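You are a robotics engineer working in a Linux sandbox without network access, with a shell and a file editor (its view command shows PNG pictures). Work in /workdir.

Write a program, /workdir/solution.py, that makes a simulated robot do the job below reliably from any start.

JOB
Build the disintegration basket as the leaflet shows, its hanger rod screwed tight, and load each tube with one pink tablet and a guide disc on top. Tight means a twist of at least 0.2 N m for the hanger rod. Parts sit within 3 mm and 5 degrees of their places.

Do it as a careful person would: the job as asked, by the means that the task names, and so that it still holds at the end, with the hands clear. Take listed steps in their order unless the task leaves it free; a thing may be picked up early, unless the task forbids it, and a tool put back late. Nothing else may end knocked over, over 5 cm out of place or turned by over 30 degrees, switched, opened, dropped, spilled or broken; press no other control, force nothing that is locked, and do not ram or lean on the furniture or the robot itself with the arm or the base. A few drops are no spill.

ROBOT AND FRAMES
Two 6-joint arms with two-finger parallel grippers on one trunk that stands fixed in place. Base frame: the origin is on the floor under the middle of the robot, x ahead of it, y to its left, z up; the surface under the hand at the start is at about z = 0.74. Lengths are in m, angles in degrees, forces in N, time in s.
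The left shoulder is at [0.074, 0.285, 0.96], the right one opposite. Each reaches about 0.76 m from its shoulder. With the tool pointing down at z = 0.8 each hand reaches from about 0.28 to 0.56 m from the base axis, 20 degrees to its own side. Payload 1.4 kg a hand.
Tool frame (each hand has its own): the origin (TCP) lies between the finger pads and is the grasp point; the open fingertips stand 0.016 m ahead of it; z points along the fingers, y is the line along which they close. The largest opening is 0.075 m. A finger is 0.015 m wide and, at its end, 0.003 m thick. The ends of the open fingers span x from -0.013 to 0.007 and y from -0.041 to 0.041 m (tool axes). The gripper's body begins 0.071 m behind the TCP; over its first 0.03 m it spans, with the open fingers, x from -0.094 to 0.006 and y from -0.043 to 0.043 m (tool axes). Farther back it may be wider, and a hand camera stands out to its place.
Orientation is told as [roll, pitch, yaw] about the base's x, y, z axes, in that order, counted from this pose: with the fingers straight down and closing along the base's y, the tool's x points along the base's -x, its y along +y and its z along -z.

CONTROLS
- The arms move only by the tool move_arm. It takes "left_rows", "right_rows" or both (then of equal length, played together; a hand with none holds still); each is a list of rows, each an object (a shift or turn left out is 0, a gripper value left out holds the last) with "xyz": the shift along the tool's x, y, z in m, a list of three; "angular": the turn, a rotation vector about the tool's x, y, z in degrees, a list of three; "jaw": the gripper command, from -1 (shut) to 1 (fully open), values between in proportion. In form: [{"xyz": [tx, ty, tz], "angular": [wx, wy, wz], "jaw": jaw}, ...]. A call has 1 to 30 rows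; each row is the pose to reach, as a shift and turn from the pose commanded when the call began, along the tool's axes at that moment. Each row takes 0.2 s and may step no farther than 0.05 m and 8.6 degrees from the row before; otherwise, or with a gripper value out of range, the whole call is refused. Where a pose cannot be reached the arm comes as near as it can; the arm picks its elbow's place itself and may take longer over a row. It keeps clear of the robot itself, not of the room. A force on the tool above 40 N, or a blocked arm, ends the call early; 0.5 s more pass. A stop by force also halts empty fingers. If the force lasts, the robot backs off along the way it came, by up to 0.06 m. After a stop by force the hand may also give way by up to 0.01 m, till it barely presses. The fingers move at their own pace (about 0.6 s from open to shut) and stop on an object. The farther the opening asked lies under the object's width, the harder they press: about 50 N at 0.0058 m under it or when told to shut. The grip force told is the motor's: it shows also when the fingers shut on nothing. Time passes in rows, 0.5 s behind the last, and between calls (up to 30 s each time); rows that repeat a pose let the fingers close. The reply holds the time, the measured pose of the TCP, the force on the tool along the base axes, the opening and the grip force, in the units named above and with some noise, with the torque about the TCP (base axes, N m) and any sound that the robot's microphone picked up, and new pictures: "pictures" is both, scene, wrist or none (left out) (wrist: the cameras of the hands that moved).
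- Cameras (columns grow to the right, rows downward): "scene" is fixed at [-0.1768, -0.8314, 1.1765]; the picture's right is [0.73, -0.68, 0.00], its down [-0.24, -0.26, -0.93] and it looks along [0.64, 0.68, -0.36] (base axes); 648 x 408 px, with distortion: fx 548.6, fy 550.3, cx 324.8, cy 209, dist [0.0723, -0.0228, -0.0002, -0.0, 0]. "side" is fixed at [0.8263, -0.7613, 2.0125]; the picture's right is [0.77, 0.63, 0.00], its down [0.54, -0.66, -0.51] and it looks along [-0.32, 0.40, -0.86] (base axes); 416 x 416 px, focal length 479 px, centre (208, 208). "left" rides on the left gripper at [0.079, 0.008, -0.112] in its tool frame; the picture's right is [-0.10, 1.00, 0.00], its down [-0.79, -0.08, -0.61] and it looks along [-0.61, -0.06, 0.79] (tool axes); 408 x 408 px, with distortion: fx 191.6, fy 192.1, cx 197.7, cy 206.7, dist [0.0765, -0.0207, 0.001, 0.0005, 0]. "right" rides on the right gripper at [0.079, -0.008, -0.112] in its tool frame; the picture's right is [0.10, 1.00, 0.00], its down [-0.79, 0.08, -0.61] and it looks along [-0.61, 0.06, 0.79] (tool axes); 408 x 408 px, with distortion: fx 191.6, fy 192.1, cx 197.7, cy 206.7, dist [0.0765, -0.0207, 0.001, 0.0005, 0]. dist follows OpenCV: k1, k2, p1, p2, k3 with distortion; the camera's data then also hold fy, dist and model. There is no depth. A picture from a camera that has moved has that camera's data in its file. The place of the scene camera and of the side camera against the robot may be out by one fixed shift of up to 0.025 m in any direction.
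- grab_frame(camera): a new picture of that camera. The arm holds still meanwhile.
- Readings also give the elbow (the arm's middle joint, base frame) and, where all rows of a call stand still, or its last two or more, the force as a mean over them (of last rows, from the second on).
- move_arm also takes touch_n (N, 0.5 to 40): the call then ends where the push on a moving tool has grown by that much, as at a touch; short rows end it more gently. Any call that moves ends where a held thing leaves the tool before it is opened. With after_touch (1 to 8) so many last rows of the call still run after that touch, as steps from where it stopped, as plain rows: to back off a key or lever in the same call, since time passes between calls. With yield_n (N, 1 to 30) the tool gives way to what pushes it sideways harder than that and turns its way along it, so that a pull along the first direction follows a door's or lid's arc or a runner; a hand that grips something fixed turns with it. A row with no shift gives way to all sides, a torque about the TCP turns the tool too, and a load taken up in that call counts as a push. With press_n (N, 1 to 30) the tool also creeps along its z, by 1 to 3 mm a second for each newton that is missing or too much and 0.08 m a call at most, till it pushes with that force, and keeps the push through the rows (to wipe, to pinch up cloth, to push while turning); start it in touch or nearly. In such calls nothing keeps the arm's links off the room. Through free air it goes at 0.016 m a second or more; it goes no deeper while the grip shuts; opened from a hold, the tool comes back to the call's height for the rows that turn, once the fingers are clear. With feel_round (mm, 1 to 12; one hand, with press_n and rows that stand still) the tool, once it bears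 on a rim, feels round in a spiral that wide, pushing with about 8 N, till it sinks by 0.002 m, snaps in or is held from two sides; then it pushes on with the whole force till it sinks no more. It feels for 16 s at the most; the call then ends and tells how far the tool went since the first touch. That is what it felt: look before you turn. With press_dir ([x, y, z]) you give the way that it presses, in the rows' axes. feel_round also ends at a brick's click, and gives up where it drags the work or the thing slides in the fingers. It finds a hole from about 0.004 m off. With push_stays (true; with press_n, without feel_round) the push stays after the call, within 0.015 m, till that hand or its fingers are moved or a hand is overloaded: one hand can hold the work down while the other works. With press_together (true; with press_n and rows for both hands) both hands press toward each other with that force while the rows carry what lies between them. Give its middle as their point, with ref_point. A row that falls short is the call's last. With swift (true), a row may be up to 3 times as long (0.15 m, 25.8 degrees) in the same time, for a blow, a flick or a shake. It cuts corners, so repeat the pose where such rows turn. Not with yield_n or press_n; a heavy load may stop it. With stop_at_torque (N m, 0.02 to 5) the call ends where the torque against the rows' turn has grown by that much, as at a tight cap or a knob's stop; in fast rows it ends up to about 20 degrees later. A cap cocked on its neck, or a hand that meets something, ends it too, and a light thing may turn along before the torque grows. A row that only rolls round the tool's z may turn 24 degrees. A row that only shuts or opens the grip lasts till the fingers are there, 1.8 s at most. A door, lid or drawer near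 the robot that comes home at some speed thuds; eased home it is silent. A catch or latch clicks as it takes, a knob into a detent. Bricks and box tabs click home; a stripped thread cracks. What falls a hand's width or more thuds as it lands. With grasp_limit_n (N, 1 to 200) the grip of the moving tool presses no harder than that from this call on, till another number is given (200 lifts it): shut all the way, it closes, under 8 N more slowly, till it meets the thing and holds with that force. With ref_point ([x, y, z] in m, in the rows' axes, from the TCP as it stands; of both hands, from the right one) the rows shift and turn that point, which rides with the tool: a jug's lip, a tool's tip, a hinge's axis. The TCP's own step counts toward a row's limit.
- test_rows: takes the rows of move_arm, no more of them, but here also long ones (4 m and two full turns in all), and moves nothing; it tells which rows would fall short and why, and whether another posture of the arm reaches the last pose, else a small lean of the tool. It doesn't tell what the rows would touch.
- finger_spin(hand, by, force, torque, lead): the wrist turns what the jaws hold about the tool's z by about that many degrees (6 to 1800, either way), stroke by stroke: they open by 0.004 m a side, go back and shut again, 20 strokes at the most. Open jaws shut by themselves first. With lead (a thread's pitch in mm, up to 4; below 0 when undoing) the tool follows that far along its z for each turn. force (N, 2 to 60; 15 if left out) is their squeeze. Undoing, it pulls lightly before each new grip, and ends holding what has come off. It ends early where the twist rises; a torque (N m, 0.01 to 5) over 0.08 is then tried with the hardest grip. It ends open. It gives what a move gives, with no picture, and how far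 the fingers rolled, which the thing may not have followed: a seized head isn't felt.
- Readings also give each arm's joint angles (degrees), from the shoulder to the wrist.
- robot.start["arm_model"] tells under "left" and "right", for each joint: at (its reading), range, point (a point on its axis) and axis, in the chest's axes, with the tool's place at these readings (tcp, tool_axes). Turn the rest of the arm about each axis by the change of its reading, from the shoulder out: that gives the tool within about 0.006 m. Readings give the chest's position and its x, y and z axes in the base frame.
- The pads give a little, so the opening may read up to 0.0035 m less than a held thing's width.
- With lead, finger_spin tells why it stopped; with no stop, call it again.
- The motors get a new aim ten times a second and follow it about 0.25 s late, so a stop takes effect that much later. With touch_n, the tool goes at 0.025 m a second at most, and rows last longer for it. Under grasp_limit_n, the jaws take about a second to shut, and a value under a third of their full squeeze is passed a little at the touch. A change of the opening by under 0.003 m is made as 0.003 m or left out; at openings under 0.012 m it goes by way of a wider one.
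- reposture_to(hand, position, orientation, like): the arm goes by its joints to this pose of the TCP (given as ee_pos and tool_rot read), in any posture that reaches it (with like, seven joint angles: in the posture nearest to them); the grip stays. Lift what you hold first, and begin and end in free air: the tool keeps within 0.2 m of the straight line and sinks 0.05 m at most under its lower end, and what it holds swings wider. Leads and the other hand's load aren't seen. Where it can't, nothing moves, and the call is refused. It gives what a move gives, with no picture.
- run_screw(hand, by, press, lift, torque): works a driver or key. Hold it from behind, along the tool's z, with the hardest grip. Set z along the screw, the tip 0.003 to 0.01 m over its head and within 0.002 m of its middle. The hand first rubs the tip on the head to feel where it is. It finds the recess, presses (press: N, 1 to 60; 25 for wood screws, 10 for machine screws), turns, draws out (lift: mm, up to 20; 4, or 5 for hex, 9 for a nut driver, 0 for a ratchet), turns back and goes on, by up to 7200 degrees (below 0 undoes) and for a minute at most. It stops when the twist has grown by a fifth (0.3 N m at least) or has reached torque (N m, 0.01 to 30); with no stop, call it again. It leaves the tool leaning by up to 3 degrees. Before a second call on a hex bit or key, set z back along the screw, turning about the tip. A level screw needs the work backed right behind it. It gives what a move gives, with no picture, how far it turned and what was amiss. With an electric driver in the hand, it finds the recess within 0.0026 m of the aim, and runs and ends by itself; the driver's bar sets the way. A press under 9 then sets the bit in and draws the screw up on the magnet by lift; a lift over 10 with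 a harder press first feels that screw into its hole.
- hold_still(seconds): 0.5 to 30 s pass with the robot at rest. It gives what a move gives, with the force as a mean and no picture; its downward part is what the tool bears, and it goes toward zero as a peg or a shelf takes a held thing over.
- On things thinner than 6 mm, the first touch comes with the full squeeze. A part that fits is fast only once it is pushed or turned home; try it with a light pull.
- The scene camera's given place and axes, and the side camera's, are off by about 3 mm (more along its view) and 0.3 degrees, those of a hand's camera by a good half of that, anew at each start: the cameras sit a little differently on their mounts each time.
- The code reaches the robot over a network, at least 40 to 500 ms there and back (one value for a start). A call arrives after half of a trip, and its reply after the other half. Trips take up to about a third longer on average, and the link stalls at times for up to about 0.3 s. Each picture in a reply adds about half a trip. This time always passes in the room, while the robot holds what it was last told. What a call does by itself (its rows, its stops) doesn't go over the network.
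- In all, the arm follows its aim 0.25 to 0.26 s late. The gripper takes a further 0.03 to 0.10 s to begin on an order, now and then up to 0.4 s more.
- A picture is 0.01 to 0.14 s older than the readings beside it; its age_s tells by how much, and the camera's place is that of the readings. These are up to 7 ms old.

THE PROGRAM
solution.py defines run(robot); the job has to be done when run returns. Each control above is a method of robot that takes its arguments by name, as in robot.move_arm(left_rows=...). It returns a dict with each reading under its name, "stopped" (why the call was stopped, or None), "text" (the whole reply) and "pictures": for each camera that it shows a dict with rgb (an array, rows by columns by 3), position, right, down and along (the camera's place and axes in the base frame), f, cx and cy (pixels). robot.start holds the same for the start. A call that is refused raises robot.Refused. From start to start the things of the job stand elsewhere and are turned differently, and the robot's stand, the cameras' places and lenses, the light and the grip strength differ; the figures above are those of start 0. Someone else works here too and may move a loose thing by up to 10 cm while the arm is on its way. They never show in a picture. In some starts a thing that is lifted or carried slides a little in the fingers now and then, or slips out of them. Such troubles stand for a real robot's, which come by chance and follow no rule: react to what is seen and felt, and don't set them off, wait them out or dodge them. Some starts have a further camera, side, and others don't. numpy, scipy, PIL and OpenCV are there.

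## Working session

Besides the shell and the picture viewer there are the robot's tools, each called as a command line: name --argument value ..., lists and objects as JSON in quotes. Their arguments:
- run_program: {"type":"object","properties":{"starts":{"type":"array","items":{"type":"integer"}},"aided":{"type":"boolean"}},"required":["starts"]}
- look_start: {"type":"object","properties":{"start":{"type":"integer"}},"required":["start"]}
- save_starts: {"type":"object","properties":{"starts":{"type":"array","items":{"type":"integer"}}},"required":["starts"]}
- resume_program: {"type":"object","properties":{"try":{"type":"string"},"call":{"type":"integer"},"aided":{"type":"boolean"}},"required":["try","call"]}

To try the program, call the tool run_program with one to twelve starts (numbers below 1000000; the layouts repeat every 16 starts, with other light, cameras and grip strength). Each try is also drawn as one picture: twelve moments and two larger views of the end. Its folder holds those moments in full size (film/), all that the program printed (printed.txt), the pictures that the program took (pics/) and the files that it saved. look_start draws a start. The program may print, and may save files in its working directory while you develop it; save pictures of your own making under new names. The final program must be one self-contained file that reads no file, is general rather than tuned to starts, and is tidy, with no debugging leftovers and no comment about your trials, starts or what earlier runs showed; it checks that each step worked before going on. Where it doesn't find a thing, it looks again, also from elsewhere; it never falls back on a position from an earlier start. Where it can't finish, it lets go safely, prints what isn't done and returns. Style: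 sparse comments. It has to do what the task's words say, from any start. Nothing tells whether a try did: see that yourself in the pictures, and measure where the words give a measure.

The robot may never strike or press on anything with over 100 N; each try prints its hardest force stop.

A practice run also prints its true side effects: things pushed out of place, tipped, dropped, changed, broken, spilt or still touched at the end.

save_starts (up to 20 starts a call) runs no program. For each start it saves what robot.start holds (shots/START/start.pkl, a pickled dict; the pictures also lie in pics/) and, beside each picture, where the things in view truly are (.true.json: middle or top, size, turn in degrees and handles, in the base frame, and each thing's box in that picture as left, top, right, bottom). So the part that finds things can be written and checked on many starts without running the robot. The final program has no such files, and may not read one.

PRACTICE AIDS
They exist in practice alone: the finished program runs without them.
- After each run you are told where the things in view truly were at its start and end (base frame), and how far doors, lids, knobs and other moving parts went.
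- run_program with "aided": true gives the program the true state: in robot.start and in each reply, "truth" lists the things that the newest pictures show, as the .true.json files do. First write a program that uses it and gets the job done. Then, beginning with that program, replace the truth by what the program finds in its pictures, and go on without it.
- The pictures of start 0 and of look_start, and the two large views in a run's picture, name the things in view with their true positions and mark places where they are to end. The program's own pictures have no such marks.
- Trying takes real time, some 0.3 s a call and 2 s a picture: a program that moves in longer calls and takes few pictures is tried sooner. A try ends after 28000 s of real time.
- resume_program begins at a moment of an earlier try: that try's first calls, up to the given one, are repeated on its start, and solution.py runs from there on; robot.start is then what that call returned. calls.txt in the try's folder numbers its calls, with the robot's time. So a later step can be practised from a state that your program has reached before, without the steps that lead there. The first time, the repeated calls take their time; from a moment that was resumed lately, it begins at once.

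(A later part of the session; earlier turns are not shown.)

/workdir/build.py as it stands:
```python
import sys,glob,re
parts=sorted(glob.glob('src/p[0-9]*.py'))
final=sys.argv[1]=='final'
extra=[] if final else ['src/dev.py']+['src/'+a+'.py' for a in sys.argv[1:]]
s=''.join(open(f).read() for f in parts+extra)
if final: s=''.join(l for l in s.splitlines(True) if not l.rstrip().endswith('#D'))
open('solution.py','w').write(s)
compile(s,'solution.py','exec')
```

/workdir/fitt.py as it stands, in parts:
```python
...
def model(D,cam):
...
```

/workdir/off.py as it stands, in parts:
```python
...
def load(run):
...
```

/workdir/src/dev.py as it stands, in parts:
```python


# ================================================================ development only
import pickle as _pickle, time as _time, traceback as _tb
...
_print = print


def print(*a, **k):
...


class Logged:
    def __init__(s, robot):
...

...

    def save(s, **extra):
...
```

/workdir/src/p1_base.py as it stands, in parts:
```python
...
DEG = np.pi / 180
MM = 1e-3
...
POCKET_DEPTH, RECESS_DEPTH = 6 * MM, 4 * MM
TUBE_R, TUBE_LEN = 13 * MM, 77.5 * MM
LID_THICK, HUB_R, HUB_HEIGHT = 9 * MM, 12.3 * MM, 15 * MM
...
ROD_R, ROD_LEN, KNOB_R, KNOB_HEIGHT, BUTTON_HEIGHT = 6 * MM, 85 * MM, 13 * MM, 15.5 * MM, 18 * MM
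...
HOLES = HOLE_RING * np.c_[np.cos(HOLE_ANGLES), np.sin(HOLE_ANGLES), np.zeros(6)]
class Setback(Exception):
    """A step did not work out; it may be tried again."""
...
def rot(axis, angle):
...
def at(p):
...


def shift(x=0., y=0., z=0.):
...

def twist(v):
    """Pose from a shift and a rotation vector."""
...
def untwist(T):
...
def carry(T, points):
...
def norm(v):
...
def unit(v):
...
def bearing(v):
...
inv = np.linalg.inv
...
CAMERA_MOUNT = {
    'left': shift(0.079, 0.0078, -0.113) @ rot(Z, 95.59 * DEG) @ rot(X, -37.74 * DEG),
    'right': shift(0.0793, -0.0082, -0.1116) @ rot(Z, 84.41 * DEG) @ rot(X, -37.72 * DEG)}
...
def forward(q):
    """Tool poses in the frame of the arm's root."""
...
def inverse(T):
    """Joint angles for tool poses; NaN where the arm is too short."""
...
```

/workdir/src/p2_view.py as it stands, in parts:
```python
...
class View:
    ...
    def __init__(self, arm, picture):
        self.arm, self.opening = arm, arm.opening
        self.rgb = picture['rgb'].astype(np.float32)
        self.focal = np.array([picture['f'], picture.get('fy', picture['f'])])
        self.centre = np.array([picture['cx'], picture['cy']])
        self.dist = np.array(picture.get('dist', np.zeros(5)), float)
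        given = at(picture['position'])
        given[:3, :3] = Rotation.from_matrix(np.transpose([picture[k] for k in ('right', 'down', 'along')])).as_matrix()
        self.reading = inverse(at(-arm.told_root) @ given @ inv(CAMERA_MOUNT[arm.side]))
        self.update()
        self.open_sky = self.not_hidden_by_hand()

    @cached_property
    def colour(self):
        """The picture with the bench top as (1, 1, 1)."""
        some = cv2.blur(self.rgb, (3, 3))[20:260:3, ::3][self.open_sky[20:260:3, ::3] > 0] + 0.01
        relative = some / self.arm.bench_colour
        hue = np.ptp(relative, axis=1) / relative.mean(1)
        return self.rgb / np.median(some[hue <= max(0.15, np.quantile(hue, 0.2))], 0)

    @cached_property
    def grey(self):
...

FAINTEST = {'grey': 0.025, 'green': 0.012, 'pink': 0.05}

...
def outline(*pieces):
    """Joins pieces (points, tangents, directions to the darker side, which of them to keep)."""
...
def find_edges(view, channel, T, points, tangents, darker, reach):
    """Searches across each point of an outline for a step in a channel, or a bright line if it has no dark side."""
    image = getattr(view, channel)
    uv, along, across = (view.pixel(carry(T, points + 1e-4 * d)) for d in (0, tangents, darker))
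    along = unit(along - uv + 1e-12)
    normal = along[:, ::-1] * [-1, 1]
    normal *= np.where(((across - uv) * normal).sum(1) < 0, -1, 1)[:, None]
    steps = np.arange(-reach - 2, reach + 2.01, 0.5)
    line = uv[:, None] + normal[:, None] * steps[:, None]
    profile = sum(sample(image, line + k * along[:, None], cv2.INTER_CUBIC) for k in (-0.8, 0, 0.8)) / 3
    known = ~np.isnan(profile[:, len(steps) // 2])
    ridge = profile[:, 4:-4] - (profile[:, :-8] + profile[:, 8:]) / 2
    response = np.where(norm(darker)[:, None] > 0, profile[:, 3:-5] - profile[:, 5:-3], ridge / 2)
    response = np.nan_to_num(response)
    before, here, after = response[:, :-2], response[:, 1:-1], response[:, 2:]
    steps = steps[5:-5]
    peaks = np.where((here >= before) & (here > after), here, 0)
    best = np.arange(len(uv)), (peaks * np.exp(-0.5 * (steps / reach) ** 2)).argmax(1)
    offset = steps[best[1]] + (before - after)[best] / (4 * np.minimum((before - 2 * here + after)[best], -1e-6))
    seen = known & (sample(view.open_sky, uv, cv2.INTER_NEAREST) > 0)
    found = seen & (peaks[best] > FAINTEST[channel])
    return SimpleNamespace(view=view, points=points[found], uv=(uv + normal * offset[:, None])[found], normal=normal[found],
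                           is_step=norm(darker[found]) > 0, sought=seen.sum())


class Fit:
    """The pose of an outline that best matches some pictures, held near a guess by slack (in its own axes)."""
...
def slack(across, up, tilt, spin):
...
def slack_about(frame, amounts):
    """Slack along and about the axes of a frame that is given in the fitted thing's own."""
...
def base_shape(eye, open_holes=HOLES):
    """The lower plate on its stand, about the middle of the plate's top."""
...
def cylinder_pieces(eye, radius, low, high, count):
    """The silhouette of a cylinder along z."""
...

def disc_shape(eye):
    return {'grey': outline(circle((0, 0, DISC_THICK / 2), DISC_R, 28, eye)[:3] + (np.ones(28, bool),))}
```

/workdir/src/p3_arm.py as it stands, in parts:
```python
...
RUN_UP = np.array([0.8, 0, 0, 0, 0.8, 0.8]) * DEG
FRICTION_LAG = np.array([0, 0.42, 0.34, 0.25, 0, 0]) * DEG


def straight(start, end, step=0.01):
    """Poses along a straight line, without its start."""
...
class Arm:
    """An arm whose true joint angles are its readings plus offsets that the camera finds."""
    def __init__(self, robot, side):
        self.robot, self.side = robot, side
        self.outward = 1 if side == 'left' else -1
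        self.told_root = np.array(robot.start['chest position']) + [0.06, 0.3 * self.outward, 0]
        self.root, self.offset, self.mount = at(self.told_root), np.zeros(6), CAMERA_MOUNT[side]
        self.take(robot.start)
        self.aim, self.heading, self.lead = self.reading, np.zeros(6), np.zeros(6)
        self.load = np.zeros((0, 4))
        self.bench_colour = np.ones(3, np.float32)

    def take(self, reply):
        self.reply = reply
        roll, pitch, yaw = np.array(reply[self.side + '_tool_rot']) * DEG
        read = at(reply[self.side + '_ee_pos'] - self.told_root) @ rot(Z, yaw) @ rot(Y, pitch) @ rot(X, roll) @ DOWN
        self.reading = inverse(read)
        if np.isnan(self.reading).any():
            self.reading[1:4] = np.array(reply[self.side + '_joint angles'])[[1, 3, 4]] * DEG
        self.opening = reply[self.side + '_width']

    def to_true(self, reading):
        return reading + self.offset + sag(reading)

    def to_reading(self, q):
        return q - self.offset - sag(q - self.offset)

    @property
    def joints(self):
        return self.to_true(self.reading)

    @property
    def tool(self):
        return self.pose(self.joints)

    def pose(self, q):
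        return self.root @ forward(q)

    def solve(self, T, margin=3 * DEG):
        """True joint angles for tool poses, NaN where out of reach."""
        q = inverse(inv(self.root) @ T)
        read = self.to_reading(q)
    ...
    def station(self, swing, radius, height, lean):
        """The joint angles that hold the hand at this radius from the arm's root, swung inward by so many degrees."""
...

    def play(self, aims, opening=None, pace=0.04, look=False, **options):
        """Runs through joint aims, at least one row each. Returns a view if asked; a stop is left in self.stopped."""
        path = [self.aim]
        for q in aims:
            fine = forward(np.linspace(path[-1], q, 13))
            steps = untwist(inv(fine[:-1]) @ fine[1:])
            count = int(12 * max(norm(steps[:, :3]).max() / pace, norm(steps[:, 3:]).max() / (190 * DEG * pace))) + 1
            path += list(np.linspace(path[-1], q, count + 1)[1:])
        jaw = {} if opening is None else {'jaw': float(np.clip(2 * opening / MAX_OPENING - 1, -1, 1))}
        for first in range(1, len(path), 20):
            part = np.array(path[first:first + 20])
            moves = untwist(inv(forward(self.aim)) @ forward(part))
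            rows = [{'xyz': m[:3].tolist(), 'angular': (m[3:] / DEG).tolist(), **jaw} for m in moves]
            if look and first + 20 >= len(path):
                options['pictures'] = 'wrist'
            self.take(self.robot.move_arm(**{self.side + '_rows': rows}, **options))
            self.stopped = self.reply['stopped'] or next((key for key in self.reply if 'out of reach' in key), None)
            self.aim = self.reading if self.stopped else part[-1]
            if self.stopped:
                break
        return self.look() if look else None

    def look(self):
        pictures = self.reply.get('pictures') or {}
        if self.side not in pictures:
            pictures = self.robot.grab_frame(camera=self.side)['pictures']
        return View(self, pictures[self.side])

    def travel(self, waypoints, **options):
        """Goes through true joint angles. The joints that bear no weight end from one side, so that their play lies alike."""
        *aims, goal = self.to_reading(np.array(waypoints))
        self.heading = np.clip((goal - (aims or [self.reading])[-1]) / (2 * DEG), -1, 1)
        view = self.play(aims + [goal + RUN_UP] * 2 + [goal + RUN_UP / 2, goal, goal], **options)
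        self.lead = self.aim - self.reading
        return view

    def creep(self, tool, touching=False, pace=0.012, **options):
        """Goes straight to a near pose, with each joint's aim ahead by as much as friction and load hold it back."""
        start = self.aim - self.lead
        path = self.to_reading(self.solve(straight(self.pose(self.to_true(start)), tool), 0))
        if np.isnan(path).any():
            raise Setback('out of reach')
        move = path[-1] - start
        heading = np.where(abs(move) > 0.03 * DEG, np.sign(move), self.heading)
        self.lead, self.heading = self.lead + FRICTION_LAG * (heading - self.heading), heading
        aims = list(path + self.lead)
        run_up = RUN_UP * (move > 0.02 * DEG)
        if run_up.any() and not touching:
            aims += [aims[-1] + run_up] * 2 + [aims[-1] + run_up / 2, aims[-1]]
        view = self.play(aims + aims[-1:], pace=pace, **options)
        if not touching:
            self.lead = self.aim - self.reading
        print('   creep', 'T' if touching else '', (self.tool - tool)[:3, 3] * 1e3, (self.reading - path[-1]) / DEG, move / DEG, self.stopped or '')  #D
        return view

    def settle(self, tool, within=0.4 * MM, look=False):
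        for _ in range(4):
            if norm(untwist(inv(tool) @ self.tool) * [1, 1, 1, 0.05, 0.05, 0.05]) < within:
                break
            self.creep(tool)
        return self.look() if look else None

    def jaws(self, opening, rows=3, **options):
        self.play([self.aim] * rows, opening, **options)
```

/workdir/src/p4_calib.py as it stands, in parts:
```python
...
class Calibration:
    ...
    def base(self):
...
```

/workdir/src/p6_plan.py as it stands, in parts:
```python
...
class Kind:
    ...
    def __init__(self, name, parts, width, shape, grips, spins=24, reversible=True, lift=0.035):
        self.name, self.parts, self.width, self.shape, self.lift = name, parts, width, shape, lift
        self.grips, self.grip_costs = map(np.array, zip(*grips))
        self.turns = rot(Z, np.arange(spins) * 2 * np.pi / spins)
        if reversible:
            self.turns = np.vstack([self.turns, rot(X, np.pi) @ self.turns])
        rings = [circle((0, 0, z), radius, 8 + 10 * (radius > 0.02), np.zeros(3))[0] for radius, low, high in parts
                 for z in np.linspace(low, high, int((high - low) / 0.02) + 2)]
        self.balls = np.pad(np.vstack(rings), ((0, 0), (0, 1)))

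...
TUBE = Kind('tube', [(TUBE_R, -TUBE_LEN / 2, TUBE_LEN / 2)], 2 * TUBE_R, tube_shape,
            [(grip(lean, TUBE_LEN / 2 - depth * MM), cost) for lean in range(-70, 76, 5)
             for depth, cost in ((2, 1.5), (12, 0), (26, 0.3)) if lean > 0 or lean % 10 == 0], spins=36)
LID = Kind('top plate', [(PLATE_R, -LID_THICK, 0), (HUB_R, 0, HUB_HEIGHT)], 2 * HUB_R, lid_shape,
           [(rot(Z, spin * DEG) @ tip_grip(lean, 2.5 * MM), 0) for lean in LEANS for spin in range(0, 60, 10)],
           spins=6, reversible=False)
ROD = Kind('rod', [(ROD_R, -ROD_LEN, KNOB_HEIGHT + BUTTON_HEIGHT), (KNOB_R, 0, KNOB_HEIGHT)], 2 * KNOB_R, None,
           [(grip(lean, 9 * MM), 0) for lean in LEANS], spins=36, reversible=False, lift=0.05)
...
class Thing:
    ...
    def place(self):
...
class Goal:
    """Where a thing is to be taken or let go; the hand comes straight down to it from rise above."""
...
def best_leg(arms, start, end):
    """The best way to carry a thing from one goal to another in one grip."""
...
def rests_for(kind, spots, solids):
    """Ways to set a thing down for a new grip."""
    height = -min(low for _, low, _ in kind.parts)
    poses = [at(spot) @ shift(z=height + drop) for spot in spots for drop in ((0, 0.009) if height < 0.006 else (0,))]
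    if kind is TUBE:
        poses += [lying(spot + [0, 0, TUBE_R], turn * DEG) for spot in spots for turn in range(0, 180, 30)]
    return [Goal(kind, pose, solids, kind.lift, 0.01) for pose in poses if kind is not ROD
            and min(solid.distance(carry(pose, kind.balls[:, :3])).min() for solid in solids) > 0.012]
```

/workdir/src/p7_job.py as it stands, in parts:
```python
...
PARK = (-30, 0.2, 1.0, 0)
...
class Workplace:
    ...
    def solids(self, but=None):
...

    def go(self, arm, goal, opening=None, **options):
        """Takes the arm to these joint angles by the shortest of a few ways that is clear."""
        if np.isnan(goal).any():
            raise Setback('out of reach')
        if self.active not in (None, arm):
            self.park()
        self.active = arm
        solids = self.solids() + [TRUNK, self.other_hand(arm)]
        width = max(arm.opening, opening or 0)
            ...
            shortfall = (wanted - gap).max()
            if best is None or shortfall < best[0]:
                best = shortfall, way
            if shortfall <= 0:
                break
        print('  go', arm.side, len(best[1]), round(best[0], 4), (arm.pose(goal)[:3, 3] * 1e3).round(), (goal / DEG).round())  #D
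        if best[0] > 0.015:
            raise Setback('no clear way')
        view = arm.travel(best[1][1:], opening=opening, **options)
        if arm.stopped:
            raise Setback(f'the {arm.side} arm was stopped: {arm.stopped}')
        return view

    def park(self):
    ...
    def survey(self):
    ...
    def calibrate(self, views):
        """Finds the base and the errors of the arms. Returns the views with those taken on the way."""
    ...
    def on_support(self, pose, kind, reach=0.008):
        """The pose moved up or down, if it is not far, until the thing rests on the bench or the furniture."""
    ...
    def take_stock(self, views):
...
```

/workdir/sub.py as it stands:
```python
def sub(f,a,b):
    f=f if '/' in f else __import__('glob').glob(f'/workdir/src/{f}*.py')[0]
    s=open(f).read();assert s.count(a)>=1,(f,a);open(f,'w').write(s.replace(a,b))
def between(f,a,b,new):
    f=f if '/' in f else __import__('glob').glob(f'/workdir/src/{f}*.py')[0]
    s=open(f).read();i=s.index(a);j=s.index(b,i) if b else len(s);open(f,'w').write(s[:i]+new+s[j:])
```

```bash
cd /workdir && cat > t18.py <<'E'
exec(open('off.py').read())
arms,V,d=load('010_start33')
E=[]
for v in V:
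  r=v.rep;s=v.arm.side
  if s+'_joint angles' not in r: continue
  j=np.array(r[s+'_joint angles']);v.arm.take(r)
  E.append(np.r_[j[[0,1,3,4,5,6]]-v.reading/DEG,(v.arm.reading-v.reading)/DEG,(np.array(r[s+'_ee_pos'])-v.arm.told_root-forward(v.reading)[:3,3])*1e3])
  if len(E) in(3,16,30):print(j,v.reading/DEG)
E=np.array(E);print(E.mean(0),'\n',E.std(0))
print(d['log'][-1][2]['text'][:900])
E
python t18.py
```

```text
(no output)
```

```bash
cd /workdir && cat dbg.txt; rm dbg.txt; sed -i 's/^exec(\(.*\))$/exec(\1);print=_print/' off.py; head -3 off.py
```

```text
[42.1  6.9  0.  97.  75.7 89.9  0.3] [-42.13   6.89  96.95  75.79   0.01  -0.29]
[ 33.5  54.5   0.   36.1  82.5  64.  -18.7] [ 33.48  54.26  36.45  82.27 -25.96 -18.7 ]
[ 30.8  34.6   0.   73.6  43.7  64.9 -43.9] [-30.82  34.5   73.59  43.7   25.09  43.92]
[20.68  0.1  -0.07  0.04 79.41 -3.86  0.02  0.09 -0.12  0.11  0.01  0.01 -0.03  0.27 -0.14] 
 [31.86  0.1   0.17  0.11 29.33 68.04  0.06  0.1   0.19  0.11  0.06  0.06  0.35  0.37  0.26]
time: 261.8
left_ee_pos: [0.4727, 0.0035, 0.8821]
left_tool_rot: [3.1, -37.7, -82.0]
left_wrist_force: [2.4, -1.4, -0.2]
left_torque: [0.01, -0.01, -0.01]
left_width: 0.0319
left_finger_force: 0.1
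left_joint angles: [30.4, 37.0, 0.0, 81.8, 33.1, 63.6, -43.8]
left_elbow: [0.2141, 0.2091, 1.1709]
right_ee_pos: [0.2337, -0.402, 0.9987]
right_tool_rot: [-0.6, -0.3, -27.9]
right_wrist_force: [0.4, -0.2, 1.2]
right_torque: [-0.02, 0.01, 0.0]
right_width: 0.0316
right_finger_force: 0.1
right_joint angles: [-29.6, -5.9, 0.0, 105.9, 79.7, 90.6, -1.6]
right_elbow: [0.0541, -0.2961, 1.2227]
left joints allow a turn about the tool's z of: [70.0, -170.0]
chest position: [-0.0001, -0.0001, 0.9601]
chest axes: [[1.0, 0.0, 0.0], [0.0, 1.0, 0.0], [0.0, 0.0, 1.0]]
import glob,sys,os,json
exec(''.join(open(f).read() for f in sorted(glob.glob('/workdir/src/p[0-9]*.py'))+['/workdir/src/dev.py']));print=_print
def load(run):
```

```bash
cd /workdir && cat > t18.py <<'E'
exec(open('off.py').read())
np.set_printoptions(precision=3)
arms,V,d=load('010_start33')
L=d['log']
for s,rng in(('right',range(70,102)),('left',range(35,60))):
  A=np.array([np.r_[np.array(r[s+'_ee_pos'])*1e3,r[s+'_tool_rot'],r[s+'_joint angles'],np.array(r['chest position'])*1e3] for n,k,r in [L[i] for i in rng] if s+'_ee_pos' in r])
  print(A.std(0));print(A[:8])
print([ (n,list(r)) for n,k,r in L if n=='grab_frame'][0])
v=V[-1];print(v.rep['pictures']['left'].keys(),v.rep['pictures']['left']['right'],v.rep['pictures']['left']['position'])
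E
python t18.py
```

```text
[0.253 0.09  0.106 0.    0.045 0.019 0.048 0.05  0.    0.049 0.    0.    0.    0.    0.    0.   ]
[[ 234.4 -402.1  998.8   -0.6   -0.3  -27.9  -29.5   -5.8    0.   105.8   79.7   90.6   -1.6   -0.1   -0.1  960.1]
 [ 234.4 -402.1  998.8   -0.6   -0.3  -27.9  -29.5   -5.8    0.   105.8   79.7   90.6   -1.6   -0.1   -0.1  960.1]
 [ 234.4 -402.2  998.8   -0.6   -0.3  -27.9  -29.5   -5.8    0.   105.8   79.7   90.6   -1.6   -0.1   -0.1  960.1]
 [ 234.4 -402.2  998.8   -0.6   -0.3  -27.9  -29.5   -5.8    0.   105.8   79.7   90.6   -1.6   -0.1   -0.1  960.1]
 [ 234.4 -402.2  998.8   -0.6   -0.3  -27.9  -29.5   -5.8    0.   105.8   79.7   90.6   -1.6   -0.1   -0.1  960.1]
 [ 234.4 -402.2  998.9   -0.6   -0.3  -27.9  -29.5   -5.8    0.   105.8   79.7   90.6   -1.6   -0.1   -0.1  960.1]
 [ 234.4 -402.2  998.9   -0.6   -0.3  -27.9  -29.5   -5.8    0.   105.8   79.7   90.6   -1.6   -0.1   -0.1  960.1]
 [ 234.4 -402.2  998.9   -0.6   -0.4  -27.9  -29.5   -5.8    0.   105.8   79.7   90.6   -1.6   -0.1   -0.1  960.1]]
[0.042 0.045 0.102 0.    0.045 0.    0.039 0.05  0.    0.    0.    0.    0.    0.    0.    0.   ]
[[243.6 408.  999.7   0.6  -2.5  29.8 -30.   -5.4   0.  104.9  78.   90.6  -0.1  -0.1  -0.1 960.1]
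 [243.6 408.  999.7   0.6  -2.5  29.8 -30.   -5.4   0.  104.9  78.   90.6  -0.1  -0.1  -0.1 960.1]
 [243.6 408.  999.7   0.6  -2.5  29.8 -30.   -5.4   0.  104.9  78.   90.6  -0.1  -0.1  -0.1 960.1]
 [243.7 408.  999.8   0.6  -2.5  29.8 -30.   -5.4   0.  104.9  78.   90.6  -0.1  -0.1  -0.1 960.1]
 [243.7 408.  999.8   0.6  -2.5  29.8 -29.9  -5.4   0.  104.9  78.   90.6  -0.1  -0.1  -0.1 960.1]
 [243.7 408.  999.8   0.6  -2.5  29.8 -29.9  -5.4   0.  104.9  78.   90.6  -0.1  -0.1  -0.1 960.1]
 [243.6 408.1 999.8   0.6  -2.5  29.8 -29.9  -5.4   0.  104.9  78.   90.6  -0.1  -0.1  -0.1 960.1]
 [243.6 408.1 999.8   0.6  -2.5  29.8 -29.9  -5.4   0.  104.9  78.   90.6  -0.1  -0.1  -0.1 960.1]]
('grab_frame', ['stopped', 'text', 'taken', 'truth', 'pictures'])
dict_keys(['position', 'right', 'down', 'along', 'f', 'cx', 'cy', 'fy', 'dist', 'model', 'age_s', 'rgb']) [0.99  0.094 0.104] [0.456 0.134 0.924]
```

```bash
cd /workdir && cat > t18.py <<'E'
exec(open('off.py').read())
np.set_printoptions(precision=2,floatmode='fixed')
arms,V,d=load(sys.argv[1]);L=d['log']
class R: start=L[0][2]
arms=[Arm(R,s) for s in('left','right')];cmd={a.side:forward(a.reading) for a in arms}
for i,(n,k,r) in enumerate(L):
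  for a in arms:
    if a.side+'_rows' in k:
      rows=[cmd[a.side]@twist(np.r_[w['xyz'],np.array(w['angular'])*DEG]) for w in k[a.side+'_rows']];old=inverse(cmd[a.side]);cmd[a.side]=rows[-1];q0=a.reading;a.take(r);c=inverse(rows[-1])
      if int(sys.argv[2])<=i<int(sys.argv[3]): print(i,a.side[0],len(rows),f"{r['time']:.1f}",'dAim',(c-old)/DEG,'dRead',(a.reading-q0)/DEG,'lag',(c-a.reading)/DEG)
E
python t18.py 010_start33 34 64
```

```text
34 r 20 127.7 dAim [ 86.62  19.56  18.88 -74.20  -2.49  -2.47] dRead [ 86.68  19.29  18.22 -73.48  -2.50  -2.78] lag [-0.29  0.09  0.48 -0.52 -0.49 -0.24]
35 r 3 129.5 dAim [-0.23  2.66  1.63 -4.25 -0.46 -0.18] dRead [-0.46  2.38  2.03 -4.65 -0.87 -0.19] lag [-0.06  0.38  0.08 -0.12 -0.08 -0.23]
36 r 7 131.8 dAim [ 0.25  2.10  0.59 -2.43  0.43  0.02] dRead [ 0.45  2.20  0.73 -2.69  0.81  0.11] lag [-0.27  0.28 -0.06  0.14 -0.46 -0.31]
37 r 2 133.1 dAim [-0.20  1.18  0.44 -1.61 -0.38 -0.08] dRead [-0.16  1.28  0.16 -1.22 -0.26  0.02] lag [-0.31  0.18  0.22 -0.24 -0.58 -0.41]
39 r 6 136.7 dAim [ 0.00  0.00 -0.00  0.00 -0.00  0.00] dRead [-0.20  0.07  0.04 -0.07 -0.53 -0.33] lag [-0.10  0.11  0.18 -0.17 -0.05 -0.08]
40 r 6 138.9 dAim [-0.09 -6.15 -3.38  8.34 -0.15 -0.14] dRead [-0.16 -5.55 -2.92  8.07 -0.07 -0.02] lag [-0.03 -0.49 -0.29  0.10 -0.13 -0.20]
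41 r 10 141.8 dAim [-22.55  14.75 -38.33  25.01   4.82   6.47] dRead [-22.55  13.93 -38.18  24.92   4.94   6.27] lag [-0.03  0.33 -0.44  0.20 -0.26 -0.00]
42 r 13 145.6 dAim [  0.03   3.84   9.52 -13.37  -0.18   0.01] dRead [  0.07   4.09   8.84 -12.75  -0.52  -0.02] lag [-0.06  0.08  0.24 -0.43  0.09  0.03]
43 r 6 147.8 dAim [-0.02  0.84  1.22 -2.44  0.35  0.04] dRead [-0.12  0.86  1.19 -2.44  0.36  0.06] lag [ 0.03  0.06  0.27 -0.43  0.08  0.01]
44 r 6 149.9 dAim [ 0.10 -0.01  0.03 -0.00 -0.00 -0.02] dRead [ 0.43 -0.01  0.06 -0.05  0.08  0.11] lag [-0.30  0.06  0.23 -0.38  0.00 -0.12]
45 r 2 151.3 dAim [-0.33 -0.00 -0.72  0.55 -0.08 -0.13] dRead [-0.50  0.07 -0.69  0.62 -0.06 -0.08] lag [-0.13 -0.01  0.19 -0.45 -0.02 -0.16]
46 r 6 153.5 dAim [ 0.16 -0.91  1.33 -1.07 -0.02 -0.05] dRead [ 0.29 -0.40  1.49 -1.18  0.18 -0.18] lag [-0.26 -0.52  0.03 -0.33 -0.22 -0.04]
47 r 6 155.6 dAim [-0.12  1.17 -1.52  1.12 -0.20  0.13] dRead [-0.22  0.42 -1.32  0.89 -0.29  0.15] lag [-0.16  0.24 -0.18 -0.11 -0.13 -0.05]
49 r 7 158.6 dAim [ 0.04  1.11  0.97 -1.38  0.01 -0.02] dRead [ 0.08  1.15  0.69 -1.24  0.03  0.07] lag [-0.20  0.20  0.09 -0.25 -0.15 -0.15]
50 r 3 160.1 dAim [-0.04 -0.88 -1.09  0.86 -0.02 -0.10] dRead [-0.19 -0.16 -0.59  0.84 -0.31 -0.15] lag [-0.05 -0.52 -0.40 -0.22  0.13 -0.09]
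51 r 6 162.3 dAim [ 0.15  0.96  0.86 -0.98  0.29  0.06] dRead [ 0.26  0.35  0.38 -0.81  0.73  0.04] lag [-0.15  0.09  0.08 -0.39 -0.32 -0.08]
52 r 3 163.8 dAim [-0.11 -1.07 -0.88  0.84 -0.45  0.01] dRead [-0.20 -0.33 -0.47  0.48 -0.75 -0.09] lag [-0.06 -0.66 -0.33 -0.03 -0.01  0.02]
53 r 7 166.1 dAim [ 0.09  0.94  0.95 -0.64  0.30  0.10] dRead [ 0.24  0.11  0.72 -0.60  0.85  0.36] lag [-0.20  0.17 -0.10 -0.07 -0.56 -0.25]
55 r 2 168.2 dAim [-0.10 -1.19  0.49 -0.56 -0.47 -0.28] dRead [-0.18 -0.13  0.05 -0.34 -0.72 -0.48] lag [-0.13 -0.88  0.34 -0.29 -0.31 -0.04]
56 r 6 170.3 dAim [ 0.07 -0.21  0.44 -0.22  0.25  0.20] dRead [ 0.13 -0.47  0.51 -0.23  0.26  0.35] lag [-0.18 -0.63  0.28 -0.28 -0.31 -0.19]
57 r 2 171.6 dAim [-0.05  1.09 -0.74  0.01 -0.01 -0.14] dRead [-0.02  0.35 -0.61  0.26  0.04  0.06] lag [-0.21  0.11  0.15 -0.53 -0.36 -0.40]
58 r 2 172.9 dAim [-0.03 -0.94  1.23 -0.25 -0.05 -0.21] dRead [-0.11 -0.16  0.95 -0.31 -0.26 -0.48] lag [-0.14 -0.68  0.43 -0.47 -0.15 -0.12]
59 r 2 174.2 dAim [ 0.08  1.30 -0.73 -0.70  0.22  0.28] dRead [-0.01  0.35 -0.25 -1.20 -0.00  0.22] lag [-0.06  0.27 -0.05  0.03  0.07 -0.06]
60 r 2 175.6 dAim [ 0.00  0.42  1.01 -0.75  0.00  0.00] dRead [ 0.03  0.34  0.95 -0.88  0.01  0.03] lag [-0.09  0.35  0.02  0.16  0.06 -0.09]
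61 r 2 177.0 dAim [ 0.00  0.32  0.24 -0.56  0.00  0.00] dRead [ 0.06  0.19  0.04 -0.23 -0.02 -0.03] lag [-0.14  0.47  0.22 -0.17  0.09 -0.06]
63 r 3 179.2 dAim [ 0.09 -0.93 -1.03  0.94  0.05  0.07] dRead [-0.02 -0.01 -0.68  0.69  0.05  0.07] lag [-0.04 -0.45 -0.13  0.07  0.09 -0.05]
```

```bash
cd /workdir && cat > src/x_2.py <<'E'


def run(robot):
    robot = Logged(robot)
    a = Arm(robot, 'right')
    q = np.array([30, 36, 80, 30, 15, 20]) * DEG
    a.play([q - [0, .3, 0, 0, 0, 0], q - [0, .15, 0, 0, 0, 0]]); q = a.aim
    def rep(s): print(s, f"{a.reply['time']:.1f}", 'aim', (a.aim - q) / DEG, 'read', (a.reading - q) / DEG)
    rep('arrive')
    for k in range(4): a.play([a.aim]); rep('hold')
    for k in range(2): a.take(robot.hold_still(seconds=1.5)); rep('still')
    for sg in (1, 1, 1, -1, -1, -1, -1):
        a.play([a.aim + sg * .3 * DEG]); rep('step')
        a.play([a.aim] * 5); rep('hold')
    for k in range(2): a.play([a.aim] * 10); rep('hold')
E
python build.py x_2
```

```text
(no output)
```

run_program --starts '[33]' --aided true

```text
start 33: the program ran to its end; ended at 40 s after 23 calls; force stops 0; side effects: none; picture: runs/011_start33/film.png
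truly, at the start (base frame, m): basket tube middle [0.637, 0.297, 0.779], turned 123.0 degrees; pink test tablet middle [0.325, 0.004, 0.743], turned 130.0 degrees; guide disc middle [0.389, -0.171, 0.759], turned -77.0 degrees; basket tube middle [0.428, 0.116, 0.779], turned 140.0 degrees; pink test tablet middle [0.528, -0.242, 0.743], turned 159.0 degrees; guide disc middle [0.399, -0.216, 0.759], turned -77.0 degrees; basket tube middle [0.596, -0.061, 0.779], turned 158.0 degrees; pink test tablet middle [0.503, -0.126, 0.743], turned 41.0 degrees; guide disc middle [0.41, -0.261, 0.759], turned -77.0 degrees; basket tube middle [0.52, 0.389, 0.779], turned 62.0 degrees; pink test tablet middle [0.373, -0.252, 0.749], turned -6.0 degrees; guide disc middle [0.42, -0.306, 0.759], turned -77.0 degrees; basket tube middle [0.276, 0.033, 0.779], turned -45.0 degrees; pink test tablet middle [0.266, -0.331, 0.743], turned -142.0 degrees; guide disc middle [0.43, -0.351, 0.759], turned -77.0 degrees; basket tube middle [0.5, 0.103, 0.779], turned -65.0 degrees
truly, at the end (base frame, m): basket tube middle [0.637, 0.297, 0.779], turned 123.0 degrees; pink test tablet middle [0.325, 0.004, 0.743], turned 130.0 degrees; guide disc middle [0.389, -0.171, 0.759], turned -77.0 degrees; basket tube middle [0.428, 0.116, 0.779], turned 140.0 degrees; pink test tablet middle [0.528, -0.242, 0.743], turned 159.0 degrees; guide disc middle [0.399, -0.216, 0.759], turned -77.0 degrees; basket tube middle [0.596, -0.061, 0.779], turned 158.0 degrees; pink test tablet middle [0.503, -0.126, 0.743], turned 41.0 degrees; guide disc middle [0.41, -0.261, 0.759], turned -77.0 degrees; basket tube middle [0.52, 0.389, 0.779], turned 62.0 degrees; pink test tablet middle [0.373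, -0.252, 0.749], turned -6.0 degrees; guide disc middle [0.42, -0.306, 0.759], turned -77.0 degrees; basket tube middle [0.276, 0.033, 0.779], turned -45.0 degrees; guide disc middle [0.43, -0.351, 0.759], turned -77.0 degrees; basket tube middle [0.5, 0.103, 0.779], turned -65.0 degrees; pink test tablet middle [0.343, -0.318, 0.749], turned 15.0 degrees
```

```bash
cd /workdir && cat runs/011_start33/dbg.txt | sed 's/aim \[ *\([-0-9.]*\)[^]]*\]/aim \1/'
```

```text
arrive 2.8 aim 0. read [-0.03 -0.21  0.27 -0.34  0.05 -0.26]
hold 3.9 aim 0. read [-0.14  0.   -0.31  0.45 -0.04 -0.27]
hold 5.0 aim 0. read [-0.15  0.02 -0.34  0.46 -0.05 -0.28]
hold 6.1 aim 0. read [-0.14  0.04 -0.36  0.47 -0.04 -0.27]
hold 7.2 aim 0. read [-0.14  0.03 -0.38  0.49 -0.04 -0.27]
still 9.7 aim 0. read [-0.12  0.07 -0.44  0.53  0.04 -0.18]
still 12.1 aim 0. read [-0.12  0.07 -0.46  0.56  0.04 -0.18]
step 13.3 aim 0.3 read [ 0.03 -0.1   0.35  0.1  -0.06 -0.15]
hold 15.2 aim 0.3 read [ 0.01 -0.    0.23  0.25 -0.01 -0.13]
step 16.4 aim 0.6 read [0.48 0.29 0.38 0.5  0.45 0.57]
hold 18.3 aim 0.6 read [0.49 0.27 0.43 0.47 0.45 0.58]
step 19.5 aim 0.9 read [0.69 0.57 0.59 0.68 0.71 0.64]
hold 21.4 aim 0.9 read [0.8  0.53 0.64 0.66 0.71 0.65]
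step 22.6 aim 0.6 read [0.67 0.56 0.44 0.83 0.69 0.62]
hold 24.5 aim 0.6 read [0.65 0.64 0.3  0.99 0.65 0.64]
step 25.6 aim 0.3 read [ 0.47  0.49 -0.15  0.91  0.38  0.66]
hold 27.5 aim 0.3 read [ 0.49  0.58 -0.27  0.85  0.45  0.57]
step 28.7 aim 0. read [ 0.42  0.47 -0.25  0.5   0.42  0.45]
hold 30.6 aim 0. read [ 0.41  0.45 -0.23  0.49  0.42  0.44]
step 31.7 aim -0.3 read [ 0.05 -0.03 -0.18  0.02 -0.27 -0.09]
hold 33.8 aim -0.3 read [-0.12 -0.15  0.07 -0.33 -0.24 -0.  ]
hold 36.7 aim -0.3 read [-0.12 -0.15  0.05 -0.31 -0.24 -0.  ]
hold 39.6 aim -0.3 read [-0.14 -0.16  0.06 -0.32 -0.25 -0.01]
```

```bash
cd /workdir && cat > t19.py <<'E'
exec(open('off.py').read())
import re
np.set_printoptions(precision=2,floatmode='fixed')
q=np.array([30,36,80,30,15,20])*DEG-[0,.15,0,0,0,0]
for l in open('runs/011_start33/dbg.txt'):
  a,r=[np.array(x.split(),float)*DEG for x in re.findall(r'\[(.*?)\]',l)]
  A,B=forward(q+a),forward(q+r);R=rot(Z,-q[0])
  print(l.split()[0],round(a[0]/DEG,1),(R@(B-A))[:3,3]*1e3,R[:3,:3]@untwist(B@inv(A))[3:]/DEG)
E
python t19.py; head -12 runs/011_start33/calls.txt | cut -c1-200
```

```text
arrive 0.0 [ 0.00 -0.60  0.83] [-0.21 -0.21  0.12]
hold 0.0 [-0.56 -1.35  1.02] [-0.15  0.21  0.08]
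hold 0.0 [-0.48 -1.42  1.01] [-0.15  0.21  0.08]
hold 0.0 [-0.43 -1.35  0.95] [-0.15  0.22  0.08]
hold 0.0 [-0.43 -1.35  1.13] [-0.15  0.21  0.08]
still 0.0 [-0.32 -1.34  1.12] [-0.15  0.21 -0.02]
still 0.0 [-0.35 -1.34  1.19] [-0.15  0.22 -0.02]
step 0.3 [ 0.29 -1.74  3.48] [-0.02 -0.43  0.29]
hold 0.3 [ 0.22 -2.05  3.08] [-0.05 -0.31  0.23]
step 0.6 [ 1.18 -0.67  4.32] [ 0.10 -0.62  0.00]
hold 0.6 [ 1.10 -0.57  4.23] [ 0.11 -0.62  0.00]
step 0.9 [ 1.93 -1.51  5.29] [-0.01 -0.79  0.10]
hold 0.9 [ 1.85 -0.51  5.35] [ 0.00 -0.80  0.21]
step 0.6 [-0.19  0.39  0.94] [-0.06  0.02 -0.00]
hold 0.6 [-0.20  0.34  0.79] [-0.01  0.12 -0.01]
step 0.3 [-0.24  1.57 -0.00] [ 0.17  0.26 -0.14]
hold 0.3 [0.42 1.49 0.16] [ 0.06  0.19 -0.10]
step 0.0 [-0.51  2.95 -3.43] [-0.02  0.60 -0.18]
hold 0.0 [-0.56  2.85 -3.36] [-0.03  0.59 -0.19]
step -0.3 [-1.27  3.28 -3.91] [0.12 0.66 0.18]
hold -0.3 [-1.08  1.69 -3.71] [ 0.16  0.41 -0.07]
hold -0.3 [-1.07  1.69 -3.62] [ 0.16  0.41 -0.07]
hold -0.3 [-1.09  1.53 -3.58] [ 0.16  0.41 -0.08]
1 2.8 s move_arm
2 3.9 s move_arm
3 5.0 s move_arm
4 6.1 s move_arm
5 7.2 s move_arm
6 9.7 s hold_still
7 12.1 s hold_still
8 13.3 s move_arm
9 15.2 s move_arm
10 16.4 s move_arm
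11 18.3 s move_arm
12 19.5 s move_arm
```

```bash
cd /workdir && cat > e.py <<'E'
from sub import *
sub('p3','''FRICTION_LAG = np.array([0, 0.42, 0.34, 0.25, 0, 0]) * DEG
''','''SWING_PLAY = 0.3 * DEG
''')
between('p3','        self.take(robot.start)','        self.bench_colour','''        self.reading, self.slack = np.zeros(6), 0.
        self.take(robot.start)
        self.aim, self.lead = self.reading, np.zeros(3)
        self.hold, self.held = None, None
''')
between('p3','        self.reading = inverse(read)','        self.opening = reply','''        before, self.reading = self.reading, inverse(read)
        if np.isnan(self.reading).any():
            self.reading[1:4] = np.array(reply[self.side + '_joint angles'])[[1, 3, 4]] * DEG
        self.slack = np.clip(self.slack + self.reading[0] - before[0], 0, SWING_PLAY)
''')
sub('p3','''        return self.to_true(self.reading)
''','''        return self.to_true(self.reading) - [self.slack, 0, 0, 0, 0, 0]
''')
sub('p2',"@ given @ inv(CAMERA_MOUNT[arm.side]))\n","@ given @ inv(CAMERA_MOUNT[arm.side]))\n        self.reading[0] -= arm.slack\n")
sub('p3','''    def play(self, aims, opening=None, pace=0.04, look=False, **options):
        """Runs through joint aims, at least one row each. Returns a view if asked; a stop is left in self.stopped."""''','''    def play(self, aims, opening=None, pace=0.04, look=False, **options):
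        """Runs through joint aims, at least one row each. A stop is left in self.stopped."""''')
sub('p3','''                break
        return self.look() if look else None

    def look''','''                break

    def look''')
between('p3','    def travel',None,'''    def travel(self, waypoints, **options):
        """Goes through true joint angles. The joints that bear no weight end from one side, so that their play lies alike."""
        *aims, goal = self.to_reading(np.array(waypoints))
        self.play(aims + [goal + RUN_UP] * 2 + [goal + RUN_UP / 2, goal, goal], **options)
        self.slack = 0.
        self.lead = -self.miss(self.pose(self.to_true(self.aim)))

    @property
    def load(self):
        """Balls round what the hand holds, in the tool's frame."""
        return np.pad(carry(self.hold, self.held.kind.balls[:, :3]), ((0, 0), (0, 1))) if self.held else np.zeros((0, 4))

    def miss(self, tool):
        """How far the foot of what the hand holds, or else the TCP, is from where this tool pose has it."""
        point = self.hold @ shift(z=self.held.kind.bottom) if self.held else np.eye(4)
        return ((self.tool - tool) @ point)[:3, 3]

    def creep(self, tool, touching=False, pace=0.012, **options):
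        """Goes straight to a near pose, aiming ahead by what friction and load held back in the last free moves."""
        path = self.to_reading(self.solve(straight(self.pose(self.to_true(self.aim)), at(self.lead) @ tool), -2 * DEG))
        if np.isnan(path).any():
            raise Setback('out of reach')
        self.play([*path, path[-1]], pace=pace, **options)
        print('   creep', 'T' if touching else '', self.miss(tool) * 1e3, 'lead', self.lead * 1e3, 'rot', untwist(self.tool @ inv(tool))[3:] / DEG, round(self.slack / DEG, 2), self.stopped or '')  #D
        if self.stopped:
            raise Setback(f'the {self.side} arm was stopped: {self.stopped}')
        if not touching:
            self.lead = np.clip(self.lead - self.miss(tool), -0.014, 0.014)

    def settle(self, tool, within=0.5 * MM, over=1 * MM, tries=7):
        """Repeats a move until it is met. Friction makes small rises futile, so being a little low is left."""
        for _ in range(tries):
            before = self.miss(tool)
            if norm(before[:2]) < within and before[2] < over:
                return
            self.creep(tool)
            after = self.miss(tool)
            self.lead[2] += min(after[2], 0)
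            if norm((after - before)[:2]) < 0.3 * norm(before[:2]):
                self.lead[:2] -= 0.3 * MM * unit(after[:2])

    def descend(self, tool, heights):
        for height in heights:
            self.creep(shift(z=height) @ tool)

    def jaws(self, opening, rows=3, **options):
        self.play([self.aim] * rows, opening, **options)
''')
sub('p7','''        view = arm.travel(best[1][1:], opening=opening, **options)
        if arm.stopped:
            raise Setback(f'the {arm.side} arm was stopped: {arm.stopped}')
        return view
''','''        arm.travel(best[1][1:], opening=opening, look=look)
        if arm.stopped:
            raise Setback(f'the {arm.side} arm was stopped: {arm.stopped}')
        return arm.look() if look else None
''')
sub('p7','def go(self, arm, goal, opening=None, **options):','def go(self, arm, goal, opening=None, look=False):')
sub('p6','''        self.grips, self.grip_costs''','''        self.bottom = min(low for _, low, _ in parts)
        self.grips, self.grip_costs''')
sub('p6','    height = -min(low for _, low, _ in kind.parts)','    height = -kind.bottom')
sub('p6','''KNOB_HEIGHT)], 2 * KNOB_R, None,''','''KNOB_HEIGHT)], 2 * KNOB_R, rod_shape,''')
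sub('p2','''def disc_shape''','''def rod_shape(eye):
    shaft = list(cylinder_pieces(eye, ROD_R, -ROD_LEN, -KNOB_R * eye[2] / norm(eye[:2]) - 2 * MM, 24))
    return {'relief': outline(*cylinder_pieces(eye, KNOB_R, 0, KNOB_HEIGHT, 28), shaft[0], *shaft[2:])}


def disc_shape''')
sub('p2','''    response = np.nan_to_num(response)
''','''    response = np.nan_to_num(abs(response) if channel == 'relief' else response)
''')
sub('p2',"is_step=norm(darker[found]) > 0,","is_step=(norm(darker[found]) > 0) & (channel != 'relief'),")
sub('p2',"'green': 0.012,","'relief': 0.035, 'green': 0.012,")
sub('p2','''    @cached_property
    def green''','''    @property
    def relief(self):
        """The same, for edges that may be bright on either side."""
        return self.grey

    @cached_property
    def green''')
E
python e.py
cat > src/p8_hand.py <<'E'


# ---------------------------------------------------------------- taking and setting down

GAPE = 10 * MM
GRIP_FORCE = 25


def is_upright(pose):
    return abs(pose[2, 2]) > 0.9


def turned_like(pose, model):
    """The pose, spun about its own z to lie as near as it can to the model."""
    return pose @ rot(Z, bearing((inv(pose) @ model)[:3, 0]))


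class Hands(Workplace):
    def sight(self, thing, views, across=4):
        """Measures a thing that rests on the bench anew."""
        level = inv(thing.pose) @ at(thing.place)
        spin = 4 if thing.kind is LID or not is_upright(thing.pose) else 0.01
        fit = Fit(views, thing.kind.shape, thing.pose, slack_about(level, slack(across, 1, 0.3, spin)), (6, 4, 3, 2, 1.5))
        print('  sight', thing.kind.name, round(fit.quality, 2), fit.count, (fit.place - thing.place) * 1e3)  #D
        if fit.quality < 0.3:
            raise Setback(f'the {thing.kind.name} is not where it was')
        thing.pose = fit.pose

    def pick(self, thing, leg):
        arm, kind = leg.arm, thing.kind
        grasp = inv(thing.pose) @ leg.pick
        self.robot.tag = 'hover'  #D
        views = [self.go(arm, arm.solve(shift(z=kind.lift) @ leg.pick), kind.width + GAPE, look=True)]
        self.sight(thing, views)
        tool = self.on_support(thing.pose, kind) @ grasp
        arm.descend(tool, (0.024, 0.014, 0.006))
        arm.settle(shift(z=0.006) @ tool, 1.2 * MM, 2 * MM, 3)
        arm.creep(shift(z=0.002) @ tool)
        arm.creep(tool, touching=True)
        self.robot.tag = 'at'  #D
        views.append(arm.look())
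        self.sight(thing, views, 2)
        arm.jaws(0, 6, grasp_limit_n=GRIP_FORCE)
        print('  width', arm.opening, arm.reply[arm.side + '_finger_force'])  #D
        hold = inv(arm.tool) @ thing.pose
        hold = shift(y=-hold[1, 3]) @ hold
        if not self.grips(arm, kind):
            arm.jaws(kind.width + GAPE)
            arm.creep(shift(z=kind.lift + 0.005) @ tool)
            raise Setback(f'the {kind.name} was missed')
        self.loose.remove(thing)
        arm.held, arm.hold = thing, hold
        arm.creep(shift(z=kind.lift + 0.005) @ tool)

    @staticmethod
    def grips(arm, kind):
        return -4.5 * MM < arm.opening - kind.width < 2 * MM

    def see_load(self, arm, view):
        """Measures how the thing lies in the fingers."""
        kind = arm.held.kind
        if not self.grips(arm, kind):
            raise Setback(f'the {kind.name} slipped out')
        room = slack_about(inv(arm.hold) @ shift(z=0.01), np.r_[np.array([1, 0.5, 1]) * MM, np.array([0.7, 3, 0.7]) * DEG])
        fit = Fit([view], kind.shape, view.tool @ arm.hold, room)
        hold = inv(view.tool) @ fit.pose
        print('  load', round(fit.quality, 2), fit.count, (hold - arm.hold)[:3, 3] * 1e3, untwist(hold @ inv(arm.hold))[3:] / DEG)  #D
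        arm.hold = hold

    def let_go(self, arm, gape, rise=0.035):
        thing, tool = arm.held, arm.tool
        thing.pose = tool @ arm.hold
        arm.jaws(thing.kind.width + gape, 4)
        arm.held = None
        arm.creep(shift(z=rise) @ tool)
        return thing

    def bring(self, leg, see_seat, entry, margin=4 * MM):
        """Carries the held thing to just over its seat, which it enters at this height over its final place.
        Returns the tool pose that puts it home."""
        arm, end = leg.arm, leg.end
        turns = end.pose @ end.kind.turns
        pose = min(turns, key=lambda turn: norm(untwist(inv(turn) @ leg.place @ arm.hold)[3:]))
        if end.kind is not LID:
            pose = turned_like(pose, leg.place @ arm.hold)
        self.robot.tag = 'gate'  #D
        view = self.go(arm, arm.solve(shift(z=end.rise) @ pose @ inv(arm.hold), 0), look=True)
        over = shift(z=entry + margin)
        for attempt in range(5):
            self.see_load(arm, view)
            tool = see_seat(view) @ pose @ inv(arm.hold)
            if attempt and norm(arm.miss(over @ tool)[:2]) < 0.6 * MM:
                break
            if not attempt:
                arm.descend(over @ tool, [h for h in (0.05, 0.02, 0.008, 0.003) if h < end.rise - entry - margin - 0.002])
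            arm.creep(over @ tool)
            arm.settle(over @ tool)
            self.robot.tag = 'low'  #D
            view = arm.look()
        return tool
E
cat > src/x_1.py <<'E'


def dump(w, name='state.pkl'):
    st = dict(arms=[{k: v for k, v in vars(a).items() if k not in ('reply', 'robot')} for a in w.arms], base=w.base, active=w.active and w.active.side,
              fixed=[vars(s) for s in w.fixed], loose=[(t.kind.name, t.pose) for t in w.loose], fitted=[(t.kind.name, t.pose) for t in w.fitted], call=len(w.robot.log) - 1)
    _pickle.dump(st, open(name, 'wb')); print('DUMP', name, st['call'])


def run(robot):
    robot = Logged(robot)
    w = Hands(robot)
    try:
        for arm in w.arms:
            arm.travel([arm.station(*PARK)], opening=0)
        views = w.calibrate(w.survey())
        w.take_stock(views)
        dump(w, 's0.pkl')
        done = []
        def see_base(v):
            f = Fit([v], lambda e: base_shape(e, HOLES[[j for j in range(6) if j not in done]]), w.base, slack(2, 2, .3, .3))
            print('  base', round(f.quality, 2), f.count, (f.place - w.base[:3, 3]) * 1e3, untwist(f.pose @ inv(w.base))[3:] / DEG, round(v.arm.slack / DEG, 2))
            return f.pose @ inv(w.base)
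        for k in (4, 5, 3, 2, 1, 0):
            print('TUBE', k)
            end = Goal(TUBE, w.base @ at(HOLES[k]) @ shift(z=TUBE_LEN / 2 - POCKET_DEPTH), w.solids(), .09, .006)
            legs = [(best_leg(w.arms, Goal(TUBE, t.pose, w.solids(t), TUBE.lift, .01), end), t) for t in w.loose if t.kind is TUBE]
            leg, t = min(legs, key=lambda l: l[0].cost); arm = leg.arm
            w.pick(t, leg)
            tool = w.bring(leg, see_base, POCKET_DEPTH)
            for h in (.006, .002, -.002):
                arm.creep(shift(z=h) @ tool, touching=True)
            robot.tag = 'in'; arm.look()
            w.let_go(arm, .006); t.pose = end.pose; w.fitted.append(t); done.append(k)
        dump(w, 's1.pkl')
        t = next(t for t in w.loose if t.kind is LID)
        L = w.base @ shift(z=TUBE_LEN - POCKET_DEPTH - RECESS_DEPTH + LID_THICK)
        end = Goal(LID, L, w.solids(), .025, .01)
        leg = best_leg(w.arms, Goal(LID, t.pose, w.solids(t), LID.lift, .01), end); arm = leg.arm
        w.pick(t, leg)
        tool = w.bring(leg, see_base, RECESS_DEPTH)
        for h in (.004, .002, 0, -.002, -.004):
            arm.creep(shift(z=h) @ tool, touching=True)
        robot.tag = 'in'; arm.look()
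        w.let_go(arm, .01); robot.tag = 'out'; v = arm.look()
        f = Fit([v], lid_shape, t.pose, slack(2, 3, 2, 2)); print('lid', f.quality, untwist(inv(L) @ f.pose) * 1e3)
        w.fitted.append(t)
        dump(w, 's2.pkl')
    except Exception:
        _tb.print_exc(file=__import__('sys').stdout)
    robot.save()
E
python build.py x_1 && echo ok
```

```text
ok
```

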